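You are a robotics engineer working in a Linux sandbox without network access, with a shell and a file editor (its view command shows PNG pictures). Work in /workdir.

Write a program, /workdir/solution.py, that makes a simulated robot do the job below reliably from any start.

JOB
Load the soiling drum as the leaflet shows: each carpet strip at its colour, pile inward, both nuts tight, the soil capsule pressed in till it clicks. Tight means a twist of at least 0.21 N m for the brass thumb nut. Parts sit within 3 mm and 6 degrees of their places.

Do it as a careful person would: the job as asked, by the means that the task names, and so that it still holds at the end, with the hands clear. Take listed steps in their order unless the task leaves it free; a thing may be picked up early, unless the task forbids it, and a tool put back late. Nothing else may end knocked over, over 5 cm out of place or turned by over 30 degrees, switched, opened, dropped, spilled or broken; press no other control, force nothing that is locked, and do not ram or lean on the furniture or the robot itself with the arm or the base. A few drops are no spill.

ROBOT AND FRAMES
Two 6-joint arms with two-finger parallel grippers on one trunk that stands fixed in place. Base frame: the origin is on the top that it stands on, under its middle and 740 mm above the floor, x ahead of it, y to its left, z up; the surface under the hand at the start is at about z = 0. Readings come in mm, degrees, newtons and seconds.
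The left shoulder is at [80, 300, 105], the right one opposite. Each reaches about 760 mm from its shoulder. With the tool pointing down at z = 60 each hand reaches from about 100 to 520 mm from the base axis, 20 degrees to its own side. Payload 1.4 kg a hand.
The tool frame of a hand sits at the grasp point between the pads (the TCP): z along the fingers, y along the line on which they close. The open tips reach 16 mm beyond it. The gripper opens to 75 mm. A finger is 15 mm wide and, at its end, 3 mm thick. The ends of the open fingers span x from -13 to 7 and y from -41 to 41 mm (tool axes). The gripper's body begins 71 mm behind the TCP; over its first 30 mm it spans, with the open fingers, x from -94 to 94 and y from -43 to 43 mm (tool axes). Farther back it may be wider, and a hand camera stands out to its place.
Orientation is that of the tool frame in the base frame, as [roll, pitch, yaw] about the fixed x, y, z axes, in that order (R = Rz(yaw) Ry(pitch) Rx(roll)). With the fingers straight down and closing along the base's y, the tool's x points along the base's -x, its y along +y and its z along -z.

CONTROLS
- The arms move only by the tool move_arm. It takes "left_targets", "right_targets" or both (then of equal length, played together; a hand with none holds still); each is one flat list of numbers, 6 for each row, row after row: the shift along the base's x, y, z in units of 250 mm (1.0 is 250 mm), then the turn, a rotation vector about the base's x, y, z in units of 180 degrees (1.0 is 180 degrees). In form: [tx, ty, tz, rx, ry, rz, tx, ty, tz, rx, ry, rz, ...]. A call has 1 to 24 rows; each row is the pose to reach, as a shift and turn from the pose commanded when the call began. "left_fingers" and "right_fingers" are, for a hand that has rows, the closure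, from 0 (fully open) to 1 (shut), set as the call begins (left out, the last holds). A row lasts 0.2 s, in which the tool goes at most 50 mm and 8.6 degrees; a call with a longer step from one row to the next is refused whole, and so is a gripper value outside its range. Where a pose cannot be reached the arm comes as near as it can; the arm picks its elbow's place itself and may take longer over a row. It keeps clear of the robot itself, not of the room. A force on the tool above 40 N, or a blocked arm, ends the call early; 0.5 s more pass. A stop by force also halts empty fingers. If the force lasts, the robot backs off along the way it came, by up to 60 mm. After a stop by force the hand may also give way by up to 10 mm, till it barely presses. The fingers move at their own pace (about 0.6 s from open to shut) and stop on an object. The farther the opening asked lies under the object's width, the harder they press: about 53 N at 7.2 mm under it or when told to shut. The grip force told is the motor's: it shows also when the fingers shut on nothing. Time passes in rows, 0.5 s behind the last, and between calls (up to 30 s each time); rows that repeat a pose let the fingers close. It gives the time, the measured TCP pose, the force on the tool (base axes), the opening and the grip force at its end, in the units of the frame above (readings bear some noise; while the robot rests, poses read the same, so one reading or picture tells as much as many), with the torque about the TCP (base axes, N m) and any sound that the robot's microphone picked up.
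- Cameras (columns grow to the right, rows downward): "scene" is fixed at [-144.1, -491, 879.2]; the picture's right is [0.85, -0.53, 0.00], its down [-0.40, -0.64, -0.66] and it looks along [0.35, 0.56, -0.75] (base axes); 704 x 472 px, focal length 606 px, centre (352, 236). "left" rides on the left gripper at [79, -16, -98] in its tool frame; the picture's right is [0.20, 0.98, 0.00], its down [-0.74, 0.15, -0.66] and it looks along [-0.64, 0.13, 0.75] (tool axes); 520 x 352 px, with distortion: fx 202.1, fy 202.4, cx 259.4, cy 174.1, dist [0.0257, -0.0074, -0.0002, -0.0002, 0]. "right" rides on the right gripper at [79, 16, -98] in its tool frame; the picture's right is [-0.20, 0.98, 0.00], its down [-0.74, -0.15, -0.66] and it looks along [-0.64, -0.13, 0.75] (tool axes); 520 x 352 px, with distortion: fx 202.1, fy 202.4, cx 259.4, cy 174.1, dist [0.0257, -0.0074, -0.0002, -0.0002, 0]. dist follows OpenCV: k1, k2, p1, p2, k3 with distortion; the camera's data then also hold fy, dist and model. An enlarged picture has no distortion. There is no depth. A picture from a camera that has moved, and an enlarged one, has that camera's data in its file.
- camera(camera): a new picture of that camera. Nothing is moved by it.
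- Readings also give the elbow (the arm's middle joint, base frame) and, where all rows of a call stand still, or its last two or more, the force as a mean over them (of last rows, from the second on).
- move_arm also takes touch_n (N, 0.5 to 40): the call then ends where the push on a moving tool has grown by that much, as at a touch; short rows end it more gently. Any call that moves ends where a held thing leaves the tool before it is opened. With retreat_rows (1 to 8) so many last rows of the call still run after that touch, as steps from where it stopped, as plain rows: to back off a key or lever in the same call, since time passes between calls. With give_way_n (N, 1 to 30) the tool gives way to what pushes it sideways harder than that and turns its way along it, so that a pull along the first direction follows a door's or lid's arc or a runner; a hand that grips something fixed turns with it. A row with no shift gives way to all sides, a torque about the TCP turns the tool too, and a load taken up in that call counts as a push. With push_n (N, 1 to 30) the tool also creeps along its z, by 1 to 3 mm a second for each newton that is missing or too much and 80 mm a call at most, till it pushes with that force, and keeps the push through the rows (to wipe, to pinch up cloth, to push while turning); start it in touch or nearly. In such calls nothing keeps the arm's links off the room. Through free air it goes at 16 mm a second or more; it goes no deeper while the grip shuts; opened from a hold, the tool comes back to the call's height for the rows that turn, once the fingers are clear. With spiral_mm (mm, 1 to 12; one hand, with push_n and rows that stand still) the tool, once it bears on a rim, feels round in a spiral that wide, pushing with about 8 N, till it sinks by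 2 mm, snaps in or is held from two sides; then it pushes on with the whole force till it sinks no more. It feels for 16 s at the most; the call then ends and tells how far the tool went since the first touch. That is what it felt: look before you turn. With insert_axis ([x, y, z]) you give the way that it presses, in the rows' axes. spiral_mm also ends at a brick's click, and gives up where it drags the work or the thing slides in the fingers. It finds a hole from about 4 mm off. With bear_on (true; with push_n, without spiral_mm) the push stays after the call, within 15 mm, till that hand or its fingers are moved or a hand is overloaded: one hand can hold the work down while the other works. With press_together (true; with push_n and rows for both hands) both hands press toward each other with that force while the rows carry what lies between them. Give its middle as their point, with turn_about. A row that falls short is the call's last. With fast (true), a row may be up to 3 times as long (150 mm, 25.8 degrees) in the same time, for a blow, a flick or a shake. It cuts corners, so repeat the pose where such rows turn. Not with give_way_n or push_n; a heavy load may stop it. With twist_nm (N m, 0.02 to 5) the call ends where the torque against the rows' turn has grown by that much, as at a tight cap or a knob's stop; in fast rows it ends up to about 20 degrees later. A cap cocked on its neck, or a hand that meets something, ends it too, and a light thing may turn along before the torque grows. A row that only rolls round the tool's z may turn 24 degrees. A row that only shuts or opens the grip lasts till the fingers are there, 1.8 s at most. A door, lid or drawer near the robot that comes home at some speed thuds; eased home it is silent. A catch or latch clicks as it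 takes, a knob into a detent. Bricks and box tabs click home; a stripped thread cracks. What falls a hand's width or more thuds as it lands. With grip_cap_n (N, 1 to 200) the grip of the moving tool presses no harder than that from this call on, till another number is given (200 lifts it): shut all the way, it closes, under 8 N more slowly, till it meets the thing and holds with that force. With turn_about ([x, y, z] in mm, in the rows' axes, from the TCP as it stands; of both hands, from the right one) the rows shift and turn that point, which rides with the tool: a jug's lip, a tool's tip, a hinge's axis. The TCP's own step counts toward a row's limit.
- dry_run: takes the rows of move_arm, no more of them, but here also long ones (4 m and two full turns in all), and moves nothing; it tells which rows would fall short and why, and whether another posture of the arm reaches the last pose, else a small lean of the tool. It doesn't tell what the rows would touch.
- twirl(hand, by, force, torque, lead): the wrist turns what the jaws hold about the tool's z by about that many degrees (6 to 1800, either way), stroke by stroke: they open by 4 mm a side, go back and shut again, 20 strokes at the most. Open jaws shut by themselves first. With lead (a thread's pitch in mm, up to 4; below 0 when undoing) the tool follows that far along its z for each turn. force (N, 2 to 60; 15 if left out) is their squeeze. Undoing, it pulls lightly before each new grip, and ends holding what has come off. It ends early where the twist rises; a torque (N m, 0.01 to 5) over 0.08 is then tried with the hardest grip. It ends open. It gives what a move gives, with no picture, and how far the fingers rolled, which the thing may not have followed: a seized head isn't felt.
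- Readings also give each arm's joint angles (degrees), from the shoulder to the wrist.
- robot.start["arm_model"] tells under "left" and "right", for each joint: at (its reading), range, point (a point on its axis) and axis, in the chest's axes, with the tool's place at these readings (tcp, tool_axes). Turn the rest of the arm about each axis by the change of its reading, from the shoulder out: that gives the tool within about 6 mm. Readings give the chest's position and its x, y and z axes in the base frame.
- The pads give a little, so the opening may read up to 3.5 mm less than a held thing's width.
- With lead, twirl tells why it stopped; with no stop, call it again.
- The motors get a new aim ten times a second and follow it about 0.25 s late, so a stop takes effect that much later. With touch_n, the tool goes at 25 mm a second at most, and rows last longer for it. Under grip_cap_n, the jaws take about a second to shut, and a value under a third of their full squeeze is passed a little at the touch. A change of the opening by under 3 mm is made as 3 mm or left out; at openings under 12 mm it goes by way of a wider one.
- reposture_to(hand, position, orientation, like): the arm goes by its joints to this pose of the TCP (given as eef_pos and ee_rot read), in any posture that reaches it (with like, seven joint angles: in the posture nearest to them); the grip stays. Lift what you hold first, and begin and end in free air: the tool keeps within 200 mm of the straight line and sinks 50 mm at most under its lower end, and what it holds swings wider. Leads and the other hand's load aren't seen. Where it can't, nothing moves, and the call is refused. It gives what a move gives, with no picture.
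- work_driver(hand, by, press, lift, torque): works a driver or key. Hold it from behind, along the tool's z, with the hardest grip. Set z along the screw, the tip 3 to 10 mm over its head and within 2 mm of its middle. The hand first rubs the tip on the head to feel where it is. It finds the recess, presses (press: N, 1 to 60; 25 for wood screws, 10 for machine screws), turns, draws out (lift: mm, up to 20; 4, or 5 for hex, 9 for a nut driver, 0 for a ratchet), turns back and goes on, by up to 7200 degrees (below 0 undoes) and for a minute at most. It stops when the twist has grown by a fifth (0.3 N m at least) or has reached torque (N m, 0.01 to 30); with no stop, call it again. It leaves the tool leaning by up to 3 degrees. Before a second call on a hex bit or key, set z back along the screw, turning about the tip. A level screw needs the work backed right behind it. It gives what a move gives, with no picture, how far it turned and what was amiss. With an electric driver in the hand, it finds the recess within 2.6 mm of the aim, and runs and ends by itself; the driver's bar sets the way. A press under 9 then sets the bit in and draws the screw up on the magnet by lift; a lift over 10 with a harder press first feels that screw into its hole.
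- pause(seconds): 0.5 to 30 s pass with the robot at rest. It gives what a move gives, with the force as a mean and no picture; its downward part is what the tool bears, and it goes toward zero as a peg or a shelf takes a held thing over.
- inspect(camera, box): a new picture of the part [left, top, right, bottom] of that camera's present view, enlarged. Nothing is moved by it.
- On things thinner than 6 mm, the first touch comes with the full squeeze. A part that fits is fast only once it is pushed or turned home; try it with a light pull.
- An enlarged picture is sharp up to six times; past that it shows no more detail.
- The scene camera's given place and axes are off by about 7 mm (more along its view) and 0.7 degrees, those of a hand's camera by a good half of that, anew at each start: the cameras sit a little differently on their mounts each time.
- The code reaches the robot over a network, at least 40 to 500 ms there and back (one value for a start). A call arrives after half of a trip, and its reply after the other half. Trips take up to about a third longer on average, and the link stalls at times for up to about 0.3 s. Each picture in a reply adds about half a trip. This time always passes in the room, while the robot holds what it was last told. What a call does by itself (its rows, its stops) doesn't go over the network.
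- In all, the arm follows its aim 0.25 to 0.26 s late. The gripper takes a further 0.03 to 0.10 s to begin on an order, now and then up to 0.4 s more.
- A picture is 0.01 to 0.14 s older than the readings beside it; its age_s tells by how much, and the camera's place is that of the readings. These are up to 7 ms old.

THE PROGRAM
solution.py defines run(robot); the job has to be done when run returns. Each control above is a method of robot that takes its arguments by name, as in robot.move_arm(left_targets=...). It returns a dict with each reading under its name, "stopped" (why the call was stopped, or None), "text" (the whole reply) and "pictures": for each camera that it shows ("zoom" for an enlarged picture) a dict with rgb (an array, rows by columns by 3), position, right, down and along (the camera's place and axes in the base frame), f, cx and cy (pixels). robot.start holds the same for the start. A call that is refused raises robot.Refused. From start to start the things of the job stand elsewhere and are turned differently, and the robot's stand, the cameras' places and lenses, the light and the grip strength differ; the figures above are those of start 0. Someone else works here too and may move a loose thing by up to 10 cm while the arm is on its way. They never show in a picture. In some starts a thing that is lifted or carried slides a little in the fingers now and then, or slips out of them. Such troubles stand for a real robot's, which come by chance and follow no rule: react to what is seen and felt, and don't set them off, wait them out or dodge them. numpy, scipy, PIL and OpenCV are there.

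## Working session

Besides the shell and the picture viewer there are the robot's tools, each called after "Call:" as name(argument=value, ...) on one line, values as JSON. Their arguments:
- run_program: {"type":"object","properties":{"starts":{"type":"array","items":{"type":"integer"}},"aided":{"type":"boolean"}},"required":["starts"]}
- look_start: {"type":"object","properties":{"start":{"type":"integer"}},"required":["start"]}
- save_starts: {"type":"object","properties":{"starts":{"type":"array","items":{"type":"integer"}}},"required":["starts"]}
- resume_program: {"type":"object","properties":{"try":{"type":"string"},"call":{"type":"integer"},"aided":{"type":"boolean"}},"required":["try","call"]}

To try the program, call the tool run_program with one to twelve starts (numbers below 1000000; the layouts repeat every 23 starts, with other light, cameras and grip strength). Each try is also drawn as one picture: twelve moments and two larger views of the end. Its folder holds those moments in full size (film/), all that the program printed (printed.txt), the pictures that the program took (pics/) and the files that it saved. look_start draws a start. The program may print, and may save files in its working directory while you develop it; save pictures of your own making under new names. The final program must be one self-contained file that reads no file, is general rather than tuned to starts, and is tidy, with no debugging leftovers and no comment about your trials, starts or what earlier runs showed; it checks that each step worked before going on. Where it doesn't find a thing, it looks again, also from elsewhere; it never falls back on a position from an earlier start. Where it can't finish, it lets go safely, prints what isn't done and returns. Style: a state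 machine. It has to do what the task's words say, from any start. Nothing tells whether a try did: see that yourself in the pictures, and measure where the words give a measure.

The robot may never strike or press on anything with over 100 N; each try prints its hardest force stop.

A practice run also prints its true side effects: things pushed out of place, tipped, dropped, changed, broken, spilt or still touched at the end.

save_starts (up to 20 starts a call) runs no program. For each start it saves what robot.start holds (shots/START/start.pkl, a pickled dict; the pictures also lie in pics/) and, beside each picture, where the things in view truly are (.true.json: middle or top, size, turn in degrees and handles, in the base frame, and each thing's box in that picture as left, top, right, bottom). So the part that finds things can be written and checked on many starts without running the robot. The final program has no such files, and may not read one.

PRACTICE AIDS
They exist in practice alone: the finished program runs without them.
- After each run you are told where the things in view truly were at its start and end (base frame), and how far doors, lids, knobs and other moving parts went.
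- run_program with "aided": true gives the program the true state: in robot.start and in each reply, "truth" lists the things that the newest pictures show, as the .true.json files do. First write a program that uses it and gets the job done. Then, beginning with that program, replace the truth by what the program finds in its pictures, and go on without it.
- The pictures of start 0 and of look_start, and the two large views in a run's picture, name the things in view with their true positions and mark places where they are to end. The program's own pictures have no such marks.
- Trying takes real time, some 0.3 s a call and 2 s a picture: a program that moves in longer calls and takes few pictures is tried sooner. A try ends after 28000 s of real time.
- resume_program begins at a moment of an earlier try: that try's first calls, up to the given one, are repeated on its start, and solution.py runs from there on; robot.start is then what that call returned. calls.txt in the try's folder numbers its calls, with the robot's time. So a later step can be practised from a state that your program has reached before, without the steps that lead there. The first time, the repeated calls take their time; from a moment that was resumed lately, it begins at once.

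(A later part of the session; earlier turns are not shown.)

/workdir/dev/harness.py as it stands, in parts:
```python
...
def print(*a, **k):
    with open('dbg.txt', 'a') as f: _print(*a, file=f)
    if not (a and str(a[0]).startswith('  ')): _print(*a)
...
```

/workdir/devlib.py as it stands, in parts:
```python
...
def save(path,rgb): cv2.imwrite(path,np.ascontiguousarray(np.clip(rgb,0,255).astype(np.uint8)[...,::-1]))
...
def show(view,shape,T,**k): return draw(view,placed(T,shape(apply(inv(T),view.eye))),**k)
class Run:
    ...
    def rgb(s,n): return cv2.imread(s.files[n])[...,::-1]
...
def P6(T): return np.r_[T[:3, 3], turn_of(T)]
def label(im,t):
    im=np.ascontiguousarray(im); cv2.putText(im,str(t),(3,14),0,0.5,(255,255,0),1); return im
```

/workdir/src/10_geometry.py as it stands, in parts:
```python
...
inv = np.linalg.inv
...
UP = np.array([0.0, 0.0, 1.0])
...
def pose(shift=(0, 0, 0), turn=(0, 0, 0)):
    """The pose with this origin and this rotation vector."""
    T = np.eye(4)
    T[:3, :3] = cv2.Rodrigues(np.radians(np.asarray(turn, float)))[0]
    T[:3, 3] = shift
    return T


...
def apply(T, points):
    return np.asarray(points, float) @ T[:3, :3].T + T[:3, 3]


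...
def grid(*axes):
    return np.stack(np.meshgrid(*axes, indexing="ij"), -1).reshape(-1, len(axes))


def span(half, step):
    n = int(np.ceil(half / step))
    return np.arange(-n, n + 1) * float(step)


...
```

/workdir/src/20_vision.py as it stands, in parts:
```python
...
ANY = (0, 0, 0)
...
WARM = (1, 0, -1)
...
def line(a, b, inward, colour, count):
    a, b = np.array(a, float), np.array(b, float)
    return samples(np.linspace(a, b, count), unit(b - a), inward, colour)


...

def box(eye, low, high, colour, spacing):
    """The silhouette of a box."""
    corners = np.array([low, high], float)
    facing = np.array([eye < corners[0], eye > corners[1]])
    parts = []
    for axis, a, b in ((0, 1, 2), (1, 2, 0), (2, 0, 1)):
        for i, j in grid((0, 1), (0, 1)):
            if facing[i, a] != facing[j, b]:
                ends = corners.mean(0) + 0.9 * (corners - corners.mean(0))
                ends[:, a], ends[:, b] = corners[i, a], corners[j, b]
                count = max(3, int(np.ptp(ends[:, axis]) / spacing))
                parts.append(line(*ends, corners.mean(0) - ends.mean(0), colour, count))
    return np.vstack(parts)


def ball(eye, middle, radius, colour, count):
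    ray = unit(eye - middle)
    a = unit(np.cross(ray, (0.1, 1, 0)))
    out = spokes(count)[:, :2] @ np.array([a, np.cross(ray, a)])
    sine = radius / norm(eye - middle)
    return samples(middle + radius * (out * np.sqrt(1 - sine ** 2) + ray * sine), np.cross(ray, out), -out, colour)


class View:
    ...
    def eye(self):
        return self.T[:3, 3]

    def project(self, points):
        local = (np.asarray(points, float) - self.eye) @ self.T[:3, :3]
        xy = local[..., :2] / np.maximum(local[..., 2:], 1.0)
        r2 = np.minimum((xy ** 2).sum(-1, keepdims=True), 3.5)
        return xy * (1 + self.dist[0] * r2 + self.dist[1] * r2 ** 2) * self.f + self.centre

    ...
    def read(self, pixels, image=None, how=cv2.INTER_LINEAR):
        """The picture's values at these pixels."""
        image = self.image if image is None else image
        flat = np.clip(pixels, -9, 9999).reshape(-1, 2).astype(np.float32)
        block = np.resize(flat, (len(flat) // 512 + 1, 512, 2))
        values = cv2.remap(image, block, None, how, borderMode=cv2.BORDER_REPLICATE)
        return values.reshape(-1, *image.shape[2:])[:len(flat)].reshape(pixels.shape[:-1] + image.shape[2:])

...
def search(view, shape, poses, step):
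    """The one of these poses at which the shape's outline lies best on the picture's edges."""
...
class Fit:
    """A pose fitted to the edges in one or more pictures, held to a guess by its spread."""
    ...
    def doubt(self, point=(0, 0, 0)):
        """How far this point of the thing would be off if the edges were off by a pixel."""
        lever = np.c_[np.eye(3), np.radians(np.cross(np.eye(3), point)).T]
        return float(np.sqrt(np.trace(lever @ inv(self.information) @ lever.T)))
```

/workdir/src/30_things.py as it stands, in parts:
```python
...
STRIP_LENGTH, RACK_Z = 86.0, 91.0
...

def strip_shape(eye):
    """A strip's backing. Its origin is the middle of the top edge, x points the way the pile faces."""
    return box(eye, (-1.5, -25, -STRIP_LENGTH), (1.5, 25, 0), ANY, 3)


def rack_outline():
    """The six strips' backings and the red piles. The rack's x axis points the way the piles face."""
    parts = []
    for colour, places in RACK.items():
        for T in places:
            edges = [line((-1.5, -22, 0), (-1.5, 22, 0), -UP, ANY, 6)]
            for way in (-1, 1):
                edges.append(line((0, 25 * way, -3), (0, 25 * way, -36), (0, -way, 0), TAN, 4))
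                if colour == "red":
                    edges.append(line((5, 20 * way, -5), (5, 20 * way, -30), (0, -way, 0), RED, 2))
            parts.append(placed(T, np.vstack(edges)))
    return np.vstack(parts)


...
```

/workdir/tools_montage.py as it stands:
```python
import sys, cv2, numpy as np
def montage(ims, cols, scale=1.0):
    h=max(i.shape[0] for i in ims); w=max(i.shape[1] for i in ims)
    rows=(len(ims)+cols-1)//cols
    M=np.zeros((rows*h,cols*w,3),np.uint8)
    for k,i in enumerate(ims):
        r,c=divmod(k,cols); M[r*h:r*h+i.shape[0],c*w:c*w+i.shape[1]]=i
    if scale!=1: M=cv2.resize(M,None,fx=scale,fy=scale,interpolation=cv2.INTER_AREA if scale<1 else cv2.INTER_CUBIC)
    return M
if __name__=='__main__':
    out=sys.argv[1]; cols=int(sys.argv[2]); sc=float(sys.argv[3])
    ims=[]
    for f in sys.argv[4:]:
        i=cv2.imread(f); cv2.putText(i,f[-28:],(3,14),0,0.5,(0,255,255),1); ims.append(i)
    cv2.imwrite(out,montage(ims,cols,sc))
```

```bash
cd /workdir && cat runs/008_start9/dbg.txt runs/008_start2/dbg.txt; python3 tools_montage.py v/a.png 3 1 $(ls runs/008_start9/ov_00[3-9]*.jpg | sed -n '2,16p')
```

```text
  [6 9s] fingers left [ 0.64  3.2  -2.66 -0.26 -0.52 -0.23] 0.9230769230769231
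  [13 22s] fingers right [-0.99  3.28 -0.69 -0.52 -0.34  0.17] 0.9423076923076923
  [16 26s] found [294.25  80.37  14.25  -4.82  -1.75   0.05]
  [18 29s] drum left [ 3.49  1.41  7.53 -4.46 -2.07  0.27] 204 0.99 0.17
  [20 33s] drum left [-2.72 -1.42 -1.26 -0.11 -0.36 -0.07] 185 0.99 0.17
  [22 37s] drum left [-0.56  1.05 -3.28 -0.1   0.14  0.09] 132 0.99 0.42
  [24 40s] drum left [-0.37  0.41  0.49  0.1   0.08 -0.  ] 197 0.96 0.16
  [26 43s] drum left [-0.8   0.09 -0.03  0.05  0.12 -0.13] 199 0.83 0.18
  [26 43s] [  0.4   -0.49   1.09   2.99   1.24  -0.1   18.89 -26.85   3.81   0.93  -0.27  -0.14   0.64   0.17  -0.08   0.01  -0.17  -0.02  -0.02  -0.12  -0.08  -0.01  -0.06  -0.04  -0.06  -0.01  -0.01  -0.06]
  [28 45s] rack [ 363.24  345.86    0.     -0.     -0.   -180.  ] [362.68 348.09   1.75   0.48  -0.47 179.89] 87 0.90625
  [38 61s] width 9.6 [-0.81 -0.64  0.01  0.18 -0.17  0.05]
  [39 61s] gripped [ 0.23  0.89  0.87 -0.42  1.08 -0.5 ] 59 0.686046511627907 9.6 [-1.3 -0.4 -0.6]
  [41 62s] lifted [ 0.23  0.77  0.89 -0.38  0.91 -0.48] 58 0.6744186046511628 9.6 [-0.9 -0.9 -1.2]
  [44 66s] high [ 0.22  0.61  0.9  -0.26  0.71 -0.27] 59 0.686046511627907 9.6 [ 0.5  0.  -0.2]
  [50 73s] drum left [ 0.03  0.11 -0.37  0.02  0.02  0.09] 151 0.95 0.31
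  [51 73s] over [ 0.29  0.9   0.89 -0.5   0.51 -0.42] 59 0.686046511627907 9.6 [-0.5  0.6 -1.3]
  [54 75s] drum left [ 0.19 -0.3   0.63 -0.06 -0.04  0.02] 152 0.95 0.29
  [55 75s] over [ 0.16  0.78  0.9  -0.45  0.48 -0.  ] 58 0.6744186046511628 9.6 [0.6 0.  0.8]
  [57 78s] [-0.    0.35 -0.49  0.21  0.23  0.01] [-0.5  0.   0.3]
  [58 78s] in [ 0.38 -0.05  1.51 -0.8   0.35  0.13] 58 0.6744186046511628 9.6 [-0.5  0.   0.3]
  [60 80s] [-0.4   0.39  0.48  0.12  0.22  0.08] [1.1 0.  0.2]
  [61 82s] [-0.28  0.54  1.87  0.11  0.1   0.21] [ 0.5  0.7 -0.1]
  [62 82s] down [ 0.45 -0.01  1.52 -0.98  0.35 -0.2 ] 28 0.32558139534883723 9.6 [ 0.5  0.7 -0.1]
  [65 86s] drum left [-0.89  0.81 -0.83  0.06  0.1  -0.11] 159 0.96 0.21
  [75 102s] width 9.6 [-0.1  -0.18  0.76  0.05 -0.32 -0.05]
  [76 102s] gripped [-0.22 -0.06  2.55  1.11  0.07 -0.33] 42 0.4883720930232558 9.6 [0.5 0.9 0.6]
  [78 104s] lifted [ 0.42  0.92  0.34 -0.33  1.31 -0.08] 64 0.7441860465116279 9.6 [-0.2  0.2 -2. ]
  [81 110s] high [ 0.3   0.27  0.35 -0.04  1.47  1.36] 34 0.3953488372093023 9.6 [-0.7  0.7 -1.4]
  [84 113s] drum left [-0.45 -0.13 -0.33 -0.08  0.09 -0.13] 156 0.85 0.18
  [85 113s] over [ 0.34  1.5   0.17 -0.86  0.84  0.02] 65 0.7558139534883721 9.6 [ 1.1 -0.8  0.3]
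  [87 115s] drum left [-0.05 -0.02 -0.33 -0.13  0.08  0.13] 155 0.84 0.18
  [88 115s] over [ 0.4   1.3  -0.16 -0.82  0.83  0.01] 66 0.7674418604651163 9.6 [ 0.4 -0.6  0. ]
  [90 117s] [-0.54  0.39 -1.13 -0.03 -0.2   0.09] [-2.1  1.2 -0.6]
  [91 117s] in [-0.23 -0.35  2.34  1.63 -0.11  0.01] 32 0.37209302325581395 9.6 [-2.1  1.2 -0.6]
  [93 120s] [ 0.49  0.37  2.46  0.1  -0.15  0.12] [ 0.5 -0.1  1.4]
  [94 122s] [-0.13  0.37  0.55  0.    0.11  0.01] [-0.1 -0.2 -0.7]
  [95 122s] down [ 0.33 -0.46  0.62 -4.6  -0.92 -0.35] 21 0.2441860465116279 9.6 [-0.1 -0.2 -0.7]
  [98 126s] drum left [-1.21  0.13 -0.5   0.12 -0.01 -0.24] 182 0.94 0.15
real 167 s cpu 5 s calls 99 robot 128 s
  [6 10s] fingers left [ 1.12 -2.29 -0.47 -0.33 -0.49 -0.16] 0.9807692307692307
  [13 22s] fingers right [  3.53   0.64 -10.35  -0.39  -0.14   0.2 ] 1.0
  [16 28s] found [291.82  98.26   3.04  -0.46   1.37 117.96]
  [18 30s] drum left [ 3.56  3.45  1.77 -1.29  0.22  0.2 ] 195 0.99 0.19
  [20 35s] drum left [ 0.17 -2.37 -0.3  -0.16 -0.22 -0.17] 185 0.98 0.16
  [22 39s] drum left [ 0.46  1.66  0.01 -0.25  0.05 -0.05] 137 0.99 0.31
  [24 42s] drum left [-1.47 -0.45 -0.42  0.08  0.15  0.04] 191 0.97 0.17
  [26 46s] drum left [-0.35  0.07  0.46  0.02  0.03  0.01] 195 0.81 0.18
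  [26 46s] [ 1.8  -0.17  0.47  0.72  1.13  2.08  7.67 -0.75 -0.74  0.44 -0.33 -0.65 -0.13 -0.33 -0.03  0.07 -0.21 -0.08  0.    0.04 -0.05 -0.08 -0.08 -0.   -0.02 -0.02  0.03  0.02]
  [28 48s] rack [365.45 361.07   0.     0.     0.   175.  ] [365.69 362.73  -0.63   0.64   0.03 177.97] 74 0.7708333333333334
  [35 60s] width 9.6 [ 0.54  0.59  0.51  0.26 -0.45  0.32]
  [36 60s] gripped [ 0.25 -0.27  1.21 -0.32 -2.18 -0.18] 41 0.47674418604651164 9.6 [1.2 0.7 0.5]
  [38 62s] lifted [ 1.44  2.85  3.36 -8.73  0.25 -0.4 ] 31 0.36046511627906974 9.6 [-0.6 -0.5 -1.8]
  [41 67s] high [-0.19  0.62 -0.88 -0.21 -0.82 -0.02] 32 0.37209302325581395 9.6 [-2.3  0.6 -2.3]
  [45 71s] drum left [-0.02  0.    0.02 -0.   -0.14  0.06] 147 0.92 0.3
  [46 71s] over [ 1.66  1.75  4.11 -9.2  -0.52 -0.04] 35 0.4069767441860465 9.6 [-0.5 -0.1 -1. ]
  [49 74s] drum left [-0.12 -0.17  0.44 -0.03  0.01 -0.05] 148 0.93 0.3
  [50 74s] over [ 0.21  0.61  0.68 -3.53 -1.64  0.05] 37 0.43023255813953487 9.6 [ 2.7 -0.8  0.4]
  [52 77s] [-0.93  0.49  5.11 -0.22  0.05  0.09] [-0.2 -1.   3.6]
  [53 77s] in [-0.06 -0.25 -0.24  0.34 -1.15 -0.53] 41 0.47674418604651164 9.6 [-0.2 -1.   3.6]
real 98 s cpu 5 s calls 54 robot 77 s
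```

View /workdir/v/a.png

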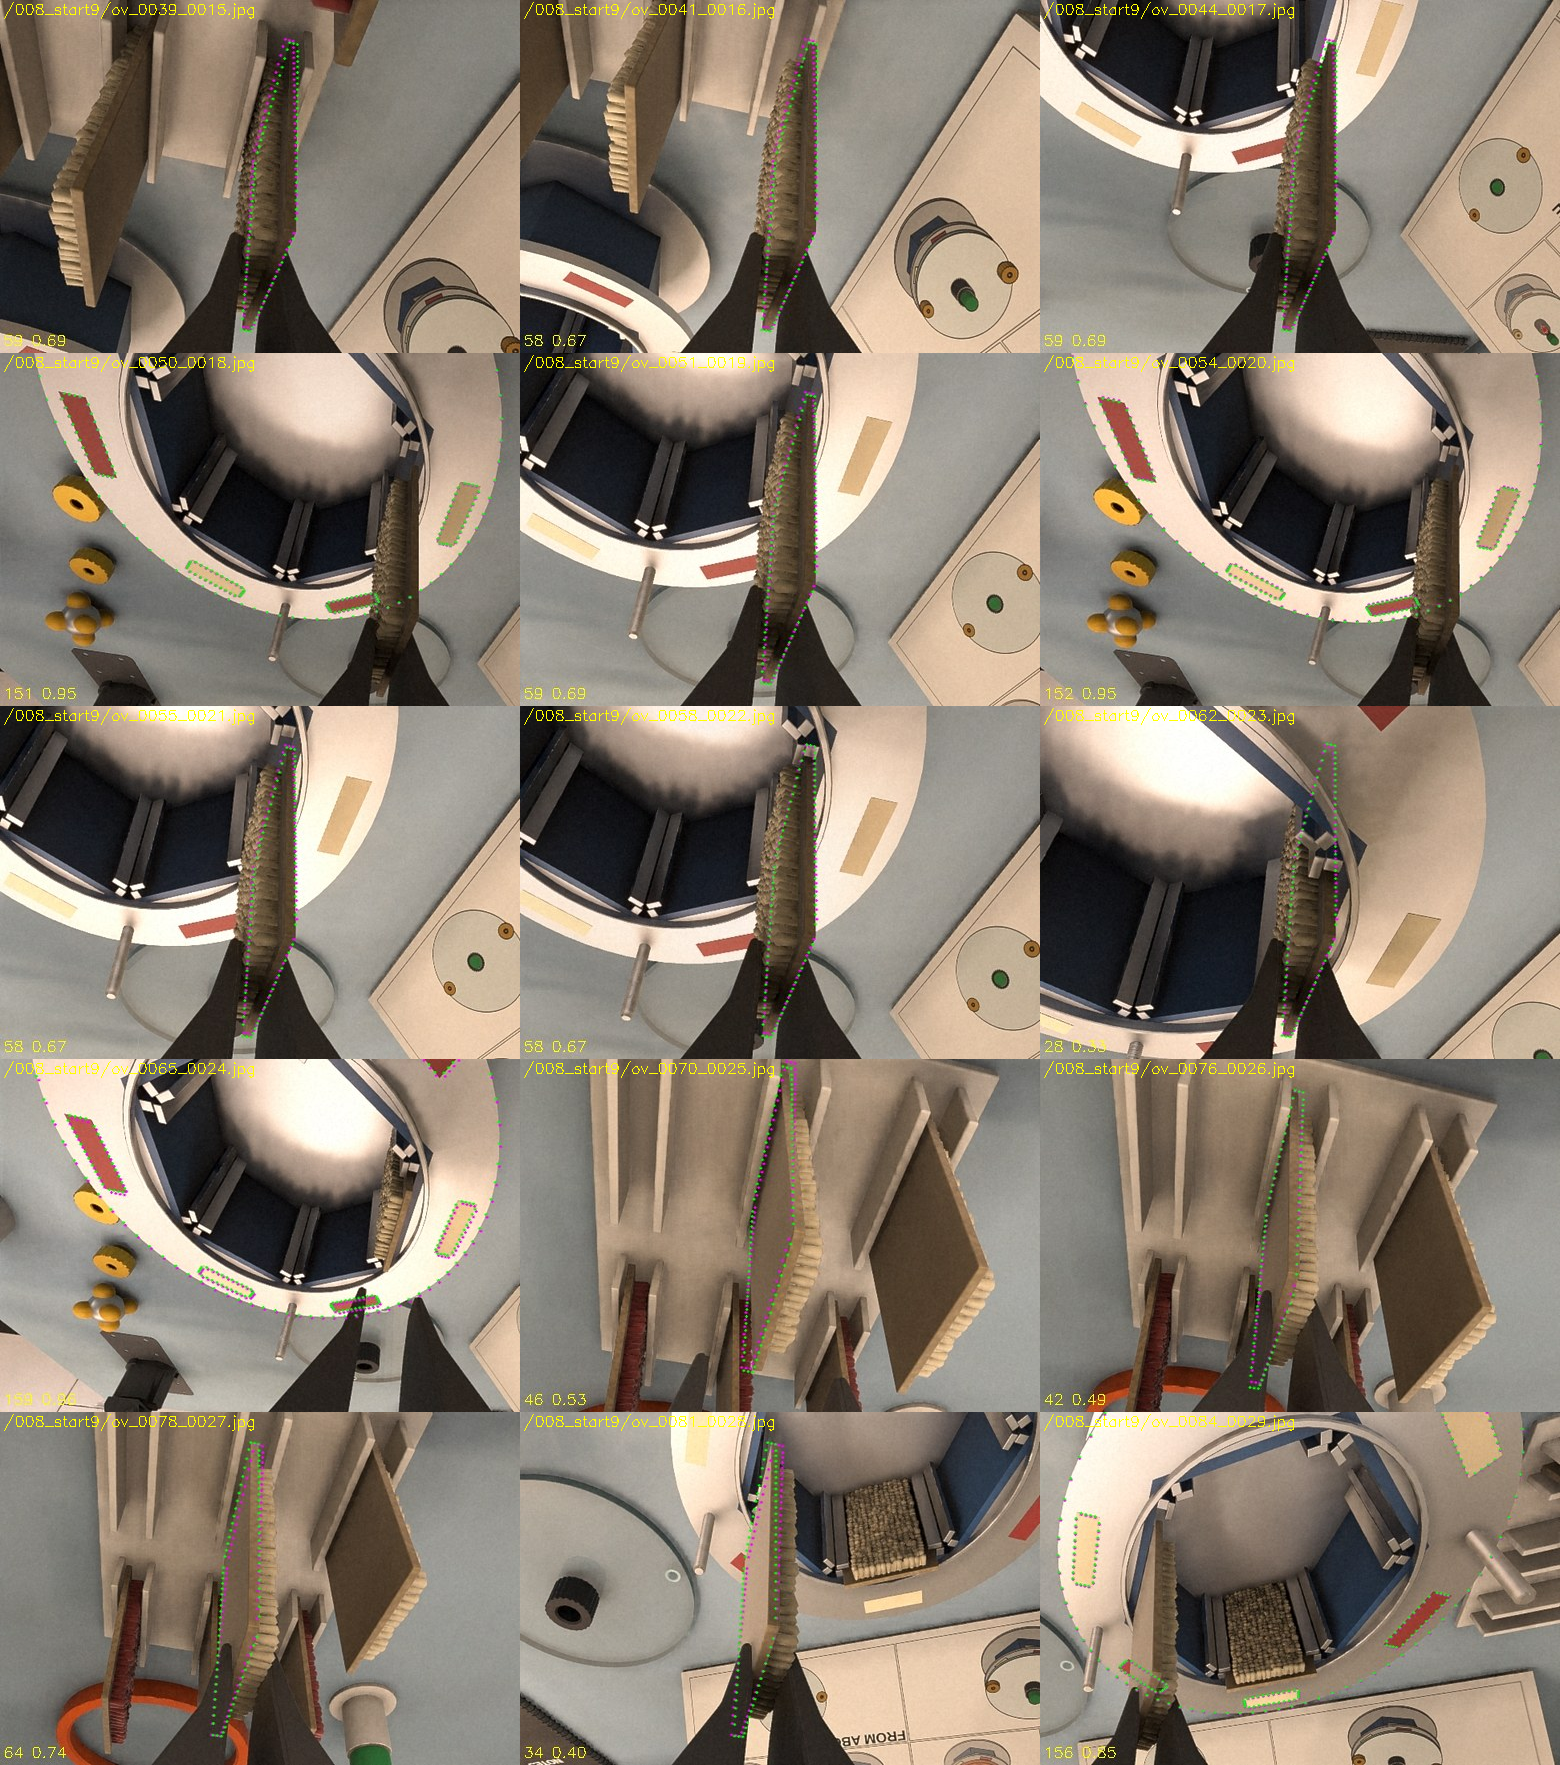

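```bash
cd /workdir && python3 - <<'E'
from devlib import *
r=Run('008_start2'); r9=Run('008_start9')
ims=[cv2.imread(glob.glob(r.dir+'/ov_%04d*'%n)[0])[...,::-1] for n in (32,36,38,46)]+[r.rgb(51),r.rgb(54),r9.rgb(56),r9.rgb(59),r9.rgb(89)]
save('v/a.png',montage(ims,3,1))
E
```

```text
Traceback (most recent call last):
  File "<stdin>", line 3, in <module>
IndexError: list index out of range
```

View /workdir/v/a.png

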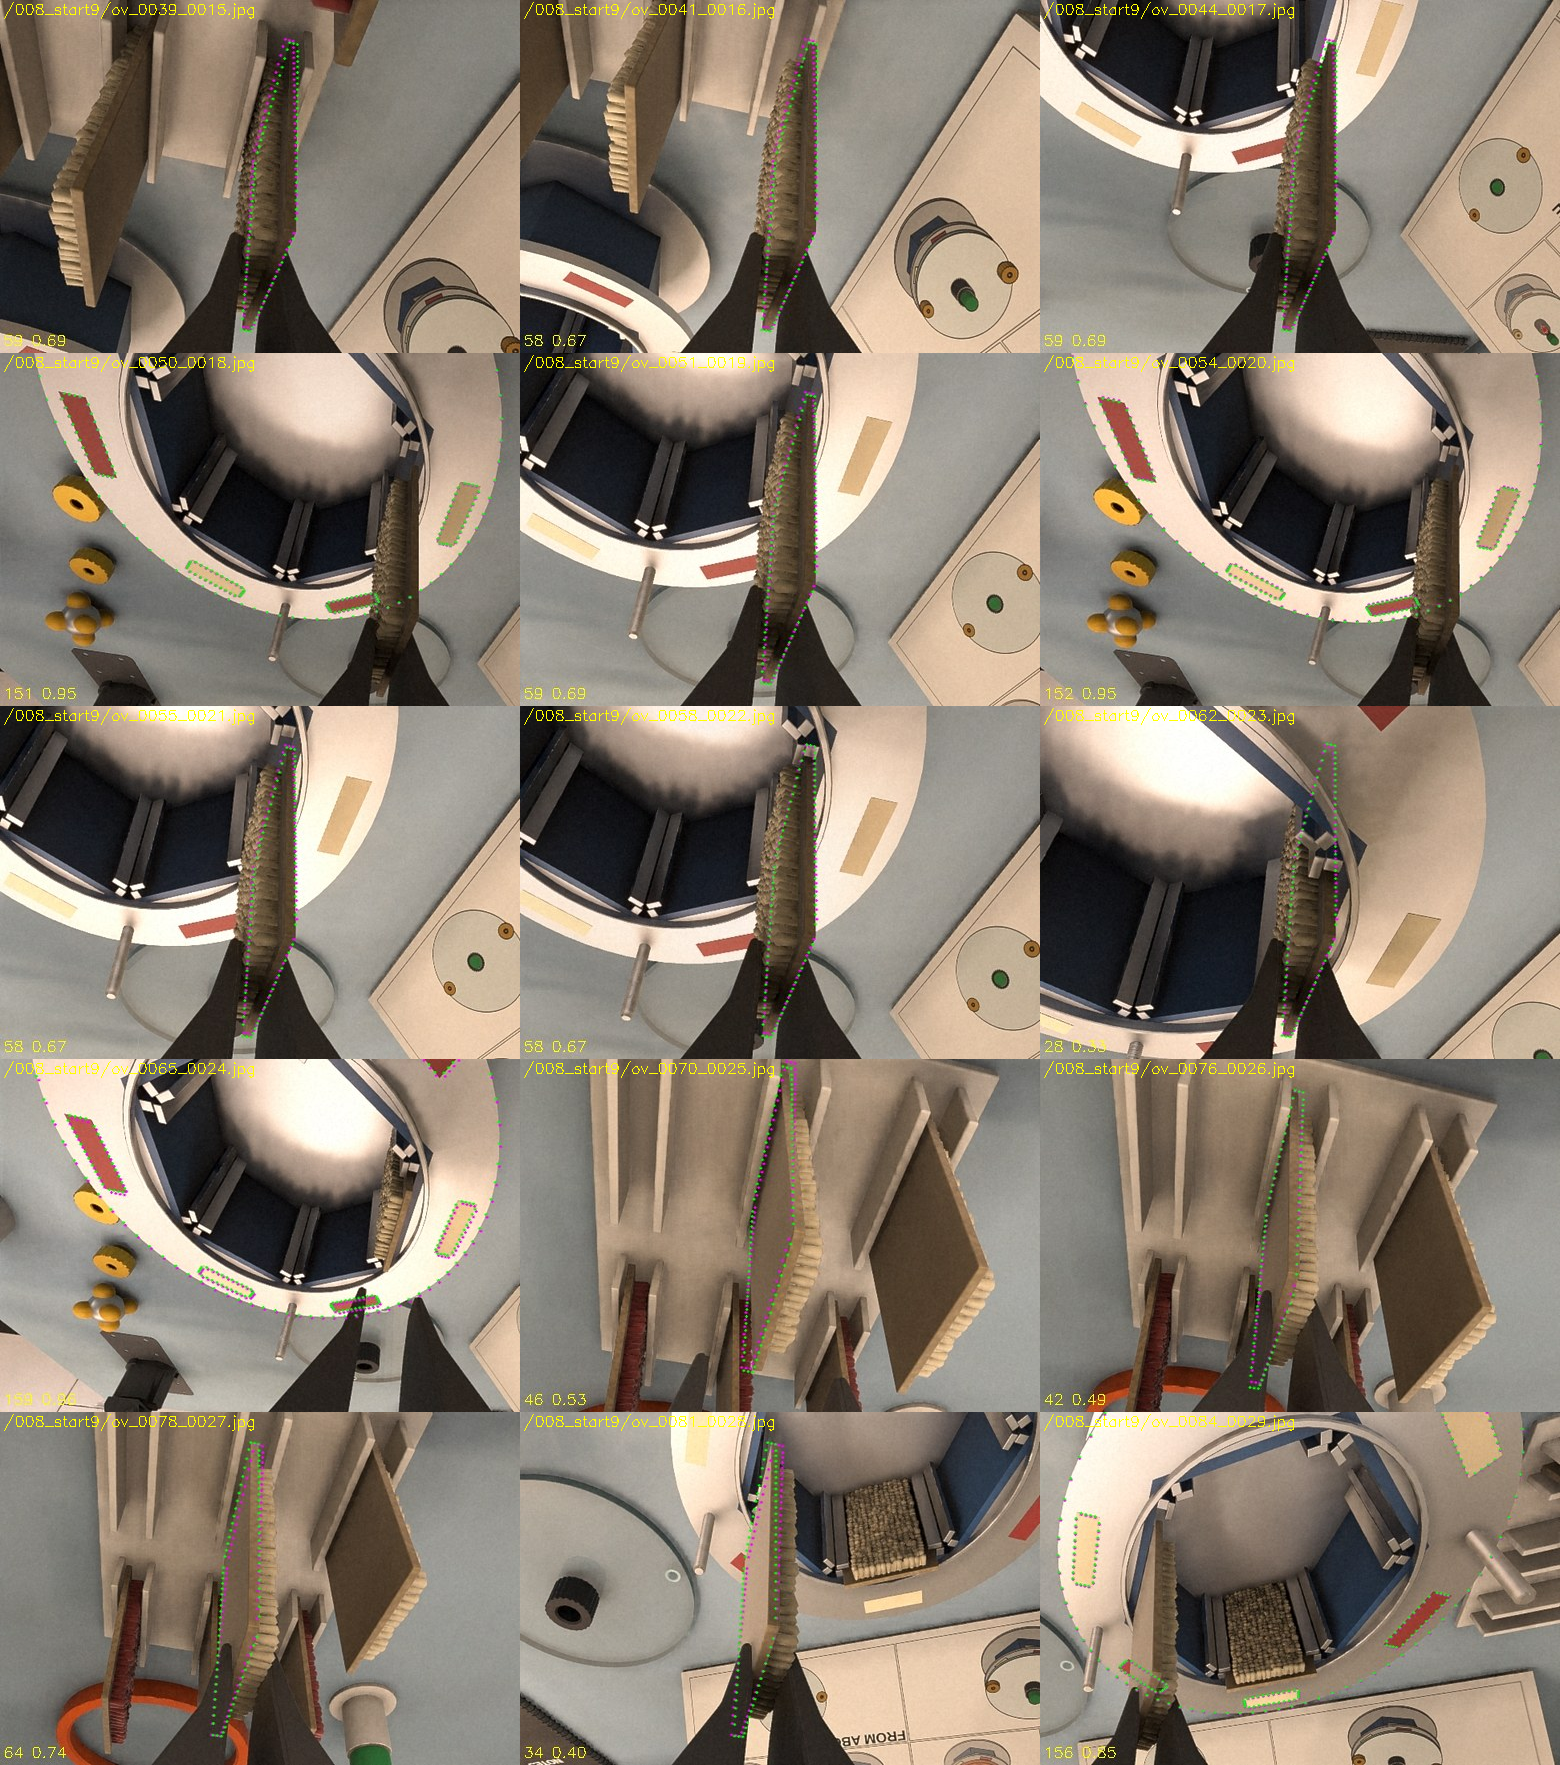

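```bash
cd /workdir && rm -f v/a.png && cat >> devlib.py <<'E'
def ov(r,n,k=0):
    f=sorted(glob.glob(r.dir+'/ov_%04d*'%n))
    return label(cv2.imread(f[k])[...,::-1] if f else r.rgb(n),n)
E
python3 - <<'E'
from devlib import *
r=Run('008_start2'); r9=Run('008_start9')
print(list(r.meta))
ims=[ov(r,n) for n in (31,36,38,51)]+[r9.rgb(56),r9.rgb(89)]
save('v/a.png',montage(ims,3,1))
E
```

```text
[4, 6, 11, 13, 16, 18, 20, 22, 24, 26, 28, 31, 34, 36, 38, 41, 45, 46, 49, 50, 51, 53, 54]
```

View /workdir/v/a.png

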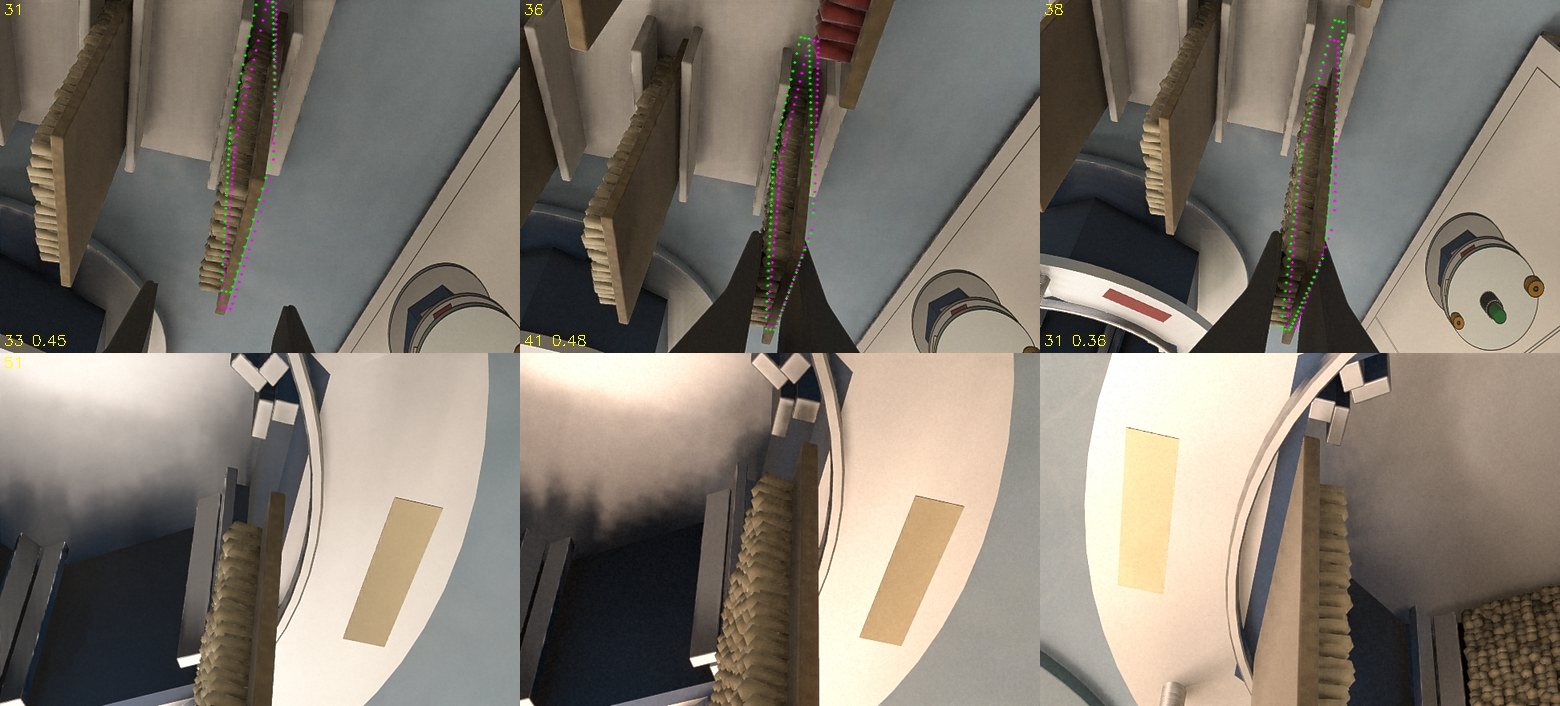

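```bash
cd /workdir && rm -f v/a.png && python3 - <<'E'
s=open('/workdir/src/20_vision.py').read()
s=s.replace('''def box(eye, low, high, colour, spacing):''','''def box(eye, low, high, colour):''').replace("count = max(3, int(np.ptp(ends[:, axis]) / spacing))","count = int(8 + np.ptp(ends[:, axis]) / 8)")
s=s.replace('''def ball(''','''def beside(eye, outline, low, high):
    """The samples whose lines of sight miss this box."""
    depths = (np.array([low, high])[:, None] - eye) / (outline[:, :3] - eye + 1e-9)
    return outline[depths.min(0).max(1) > depths.max(0).min(1)]


def ball(''')
s=s.replace('''    def project(self''','''    def tints(self):
        """The same view with light and shade taken out."""
        view = copy.copy(self)
        smooth = cv2.GaussianBlur(self.image, (0, 0), 0.8)
        view.image = 300 * smooth / (smooth.sum(-1, keepdims=True) + 30)
        return view

    def project(self''')
open('/workdir/src/20_vision.py','w').write(s)
s=open('/workdir/src/10_geometry.py').read()
s="import copy\n\n"+s
open('/workdir/src/10_geometry.py','w').write(s)
s=open('/workdir/src/30_things.py').read()
s=s.replace('''    """A strip's backing. Its origin is the middle of the top edge, x points the way the pile faces."""
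    return box(eye, (-1.5, -25, -STRIP_LENGTH), (1.5, 25, 0), ANY, 3)''','''    """A strip's silhouette. Its origin is the middle of the backing's top, x points the way the pile faces."""
    backing = (-1.5, -25, -STRIP_LENGTH), (1.5, 25, 0)
    pile = (1.4, -20, 2 - STRIP_LENGTH), (9.3, 20, -2)
    return np.vstack([beside(eye, box(eye, *backing, WARM), *pile), beside(eye, box(eye, *pile, WARM), *backing)])''')
open('/workdir/src/30_things.py','w').write(s)
E
cat > t4.py <<'E'
from devlib import *
ims=[]
for name,ns in (('008_start2',(38,41,46,50)),('008_start9',(41,44,51,55,78,81,85,88))):
    r=Run(name)
    for n in ns:
        v=r.view(n).tints(); guess=[e for e in r.log if e[0]=='fit' and e[1]==n][0][3]
        poses=[guess@pose((0,y,z),(a,b,0)) for y,z,a,b in grid(span(9,1.5),span(6,1.5),span(9,1),span(2,1))]
        st=search(v,strip_shape,poses,1.0)
        f=Fit([(v,strip_shape)],guess,(0.5,3,3,3,1.5,.5),(2,1,0.5),st)
        d=inv(guess)@f.T
        print(name,n,P6(inv(guess)@st),P6(d),apply(d,(0,0,-86)),f.hits,round(f.share,2),round(f.doubt((0,0,-86)),2))
        v.image=np.repeat(((v.image[...,0]-v.image[...,2])*2+60)[...,None],3,2)
        ims.append(label(show(v,strip_shape,f.T,sc=1.5)[:,250:520],n))
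save('v/a.png',montage(ims,6,1))
E
python3 t4.py
```

```text
008_start2 38 [0. 9. 0. 1. 2. 0.] [0.45 7.39 1.35 2.03 2.61 0.63] [ -3.49  10.42 -84.51] 36 0.39 0.74
008_start2 41 [ 0.  9. -0.  1.  2. -0.] [0.53 7.28 1.3  2.23 2.08 0.38] [ -2.6   10.61 -84.58] 39 0.42 0.79
008_start2 46 [ 0.   9.   1.5 -0.   1.  -0. ] [0.56 7.24 1.93 0.77 1.54 0.44] [ -1.76   8.39 -84.03] 49 0.53 0.57
008_start2 50 [ 0.   9.   1.5 -0.   1.   0. ] [0.57 7.44 1.88 0.63 1.33 0.33] [ -1.43   8.38 -84.09] 47 0.51 0.55
008_start9 41 [ 0.   3.  -1.5 -0.   2.   0. ] [ 0.03  1.3  -0.11  0.85  1.48  0.21] [ -2.19   2.57 -86.07] 40 0.43 0.54
008_start9 44 [ 0.   1.5  0.  -0.   1.   0. ] [ 0.27  0.99  0.53 -0.26  0.83 -0.09] [ -0.98   0.61 -85.46] 42 0.46 0.57
008_start9 51 [0.  1.5 0.  0.  1.  0. ] [ 0.16  1.39 -0.05  0.61  0.86 -0.06] [ -1.13   2.31 -86.04] 46 0.5 0.55
008_start9 55 [ 0.   1.5  0.  -0.   1.  -0. ] [ 0.18  1.41 -0.07  0.64  0.95  0.1 ] [ -1.25   2.37 -86.05] 49 0.53 0.54
008_start9 78 [ 0.  -7.5  3.   7.   2.   0. ] [-0.12 -0.8   3.66  1.38  1.84  0.13] [ -2.88   1.27 -82.27] 11 0.12 1.14
008_start9 81 [ 0.  -4.5 -4.5  2.   1.   0. ] [-0.1  -0.85 -3.03 -0.17  0.93  0.38] [ -1.5   -1.1  -89.02] 30 0.32 0.76
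008_start9 85 [ 0.  -1.5 -3.  -0.   1.  -0. ] [-0.29 -1.17 -3.26 -0.14  0.55  0.03] [ -1.11  -1.37 -89.25] 32 0.34 0.64
008_start9 88 [ 0.  -3.  -4.5 -0.  -0.  -0. ] [-0.26 -2.01 -3.66  0.3   0.36  0.02] [ -0.8   -1.56 -89.66] 32 0.34 0.62
```

View /workdir/v/a.png

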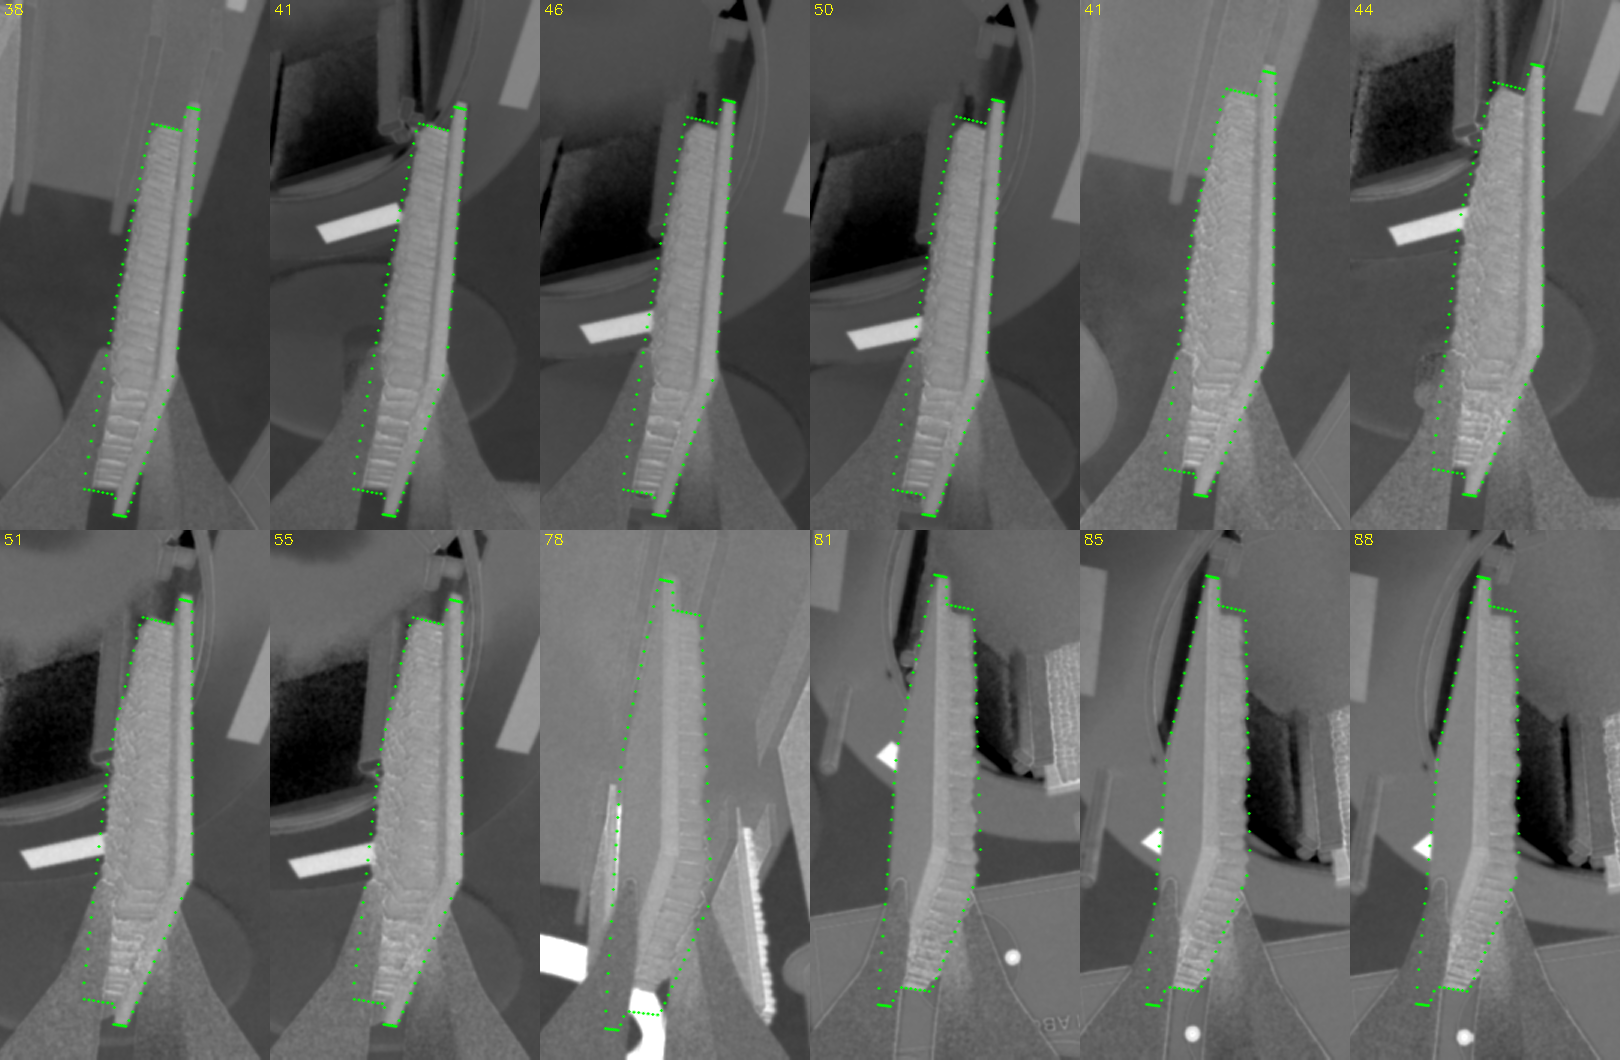

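```bash
cd /workdir && rm -f v/a.png && python3 - <<'E'
s=open('/workdir/src/30_things.py').read()
a=s.index("def strip_shape"); b=s.index("def rack_outline")
s=s[:a]+'''def strip_edge_shape(eye):
    """A strip seen edge on. Its origin is the middle of the backing's top, x points the way the pile faces."""
    near = np.sign(eye[1])
    parts = [line((-1, 25 * near, -STRIP_LENGTH), (1, 25 * near, -STRIP_LENGTH), UP, WARM, 10),
             line((3, 19 * near, 3 - STRIP_LENGTH), (7, 19 * near, 3 - STRIP_LENGTH), UP, WARM, 3),
             line((3, -19.5 * near, -2.5), (7, -19.5 * near, -2.5), -UP, WARM, 4),
             line((-1.5, 23 * near, 0), (-1.5, 9 * near, 0), (1, 0, 0), WARM, 5)]
    for x in (-1.5, 1.5):
        parts.append(line((x, 25 * near, 1 - STRIP_LENGTH), (x, 25 * near, -3), (-x, 0, 0), WARM, 14))
    if eye[0] > 0:
        parts.append(line((-1, -25 * near, 0), (1, -25 * near, 0), -UP, WARM, 6))
    else:
        parts += [line((-1.5, 22 * near, -STRIP_LENGTH), (-1.5, -22 * near, -STRIP_LENGTH), (1, 0, 0), WARM, 8),
                  line((9, 19 * near, 6 - STRIP_LENGTH), (9, 19 * near, -6), (-1, 0, 0), WARM, 8)]
    return np.vstack(parts)


'''+s[b:]
open('/workdir/src/30_things.py','w').write(s)
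E
sed -i 's/strip_shape/strip_edge_shape/g; s/(2,1,0.5),st)/(2,1,0.5),st,contrast=4)/' t4.py; python3 t4.py
```

```text
008_start2 38 [0.  7.5 1.5 1.  2.  0. ] [0.54 5.01 2.58 2.22 2.22 0.21] [ -2.79   8.34 -83.29] 45 0.8 0.67
008_start2 41 [0.  9.  1.5 0.  2.  0. ] [0.5  5.15 2.49 2.24 1.7  0.18] [ -2.06   8.51 -83.4 ] 44 0.79 0.64
008_start2 46 [ 0.   7.5  1.5  1.   1.  -0. ] [0.52 5.09 2.53 2.15 1.39 0.15] [ -1.57   8.31 -83.38] 41 0.73 0.64
008_start2 50 [0.  7.5 1.5 1.  1.  0. ] [0.5  5.2  2.51 2.08 1.22 0.19] [ -1.34   8.31 -83.42] 42 0.75 0.64
008_start9 41 [-0. -0.  0.  1.  1. -0.] [ 0.12  0.97  0.64 -0.39  0.95  0.05] [ -1.3    0.38 -85.34] 39 0.7 0.46
008_start9 44 [0. 0. 0. 1. 1. 0.] [ 0.12  0.77  0.64 -0.13  0.6   0.05] [ -0.78   0.57 -85.36] 41 0.73 0.46
008_start9 51 [0.  1.5 0.  0.  1.  0. ] [ 0.18  1.15  0.61 -0.5   0.57  0.01] [ -0.68   0.39 -85.38] 46 0.82 0.46
008_start9 55 [ 0.   0.   1.5 -0.  -0.   0. ] [-0.01  1.67  0.54 -0.98  0.28  0.01] [ -0.43   0.2  -85.44] 44 0.79 0.49
008_start9 78 [ 0.  -1.5  4.5  3.   1.   0. ] [ 0.22  1.15  0.85  0.    1.24 -0.07] [ -1.65   1.15 -85.13] 37 0.56 1.84
008_start9 81 [ 0.  3.  0. -2.  1.  0.] [ 0.68  0.87 -1.32 -0.85  1.09 -0.09] [ -0.96  -0.4  -87.3 ] 40 0.61 0.72
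008_start9 85 [ 0.   1.5  0.  -1.   1.  -0. ] [ 0.65  0.39 -1.57 -0.72  1.2  -0.46] [ -1.16  -0.68 -87.55] 47 0.71 0.66
008_start9 88 [ 0.  3.  3. -1.  1. -0.] [ 0.42  1.39  0.65 -0.72  1.03 -0.31] [ -1.13   0.31 -85.33] 44 0.67 1.76
```

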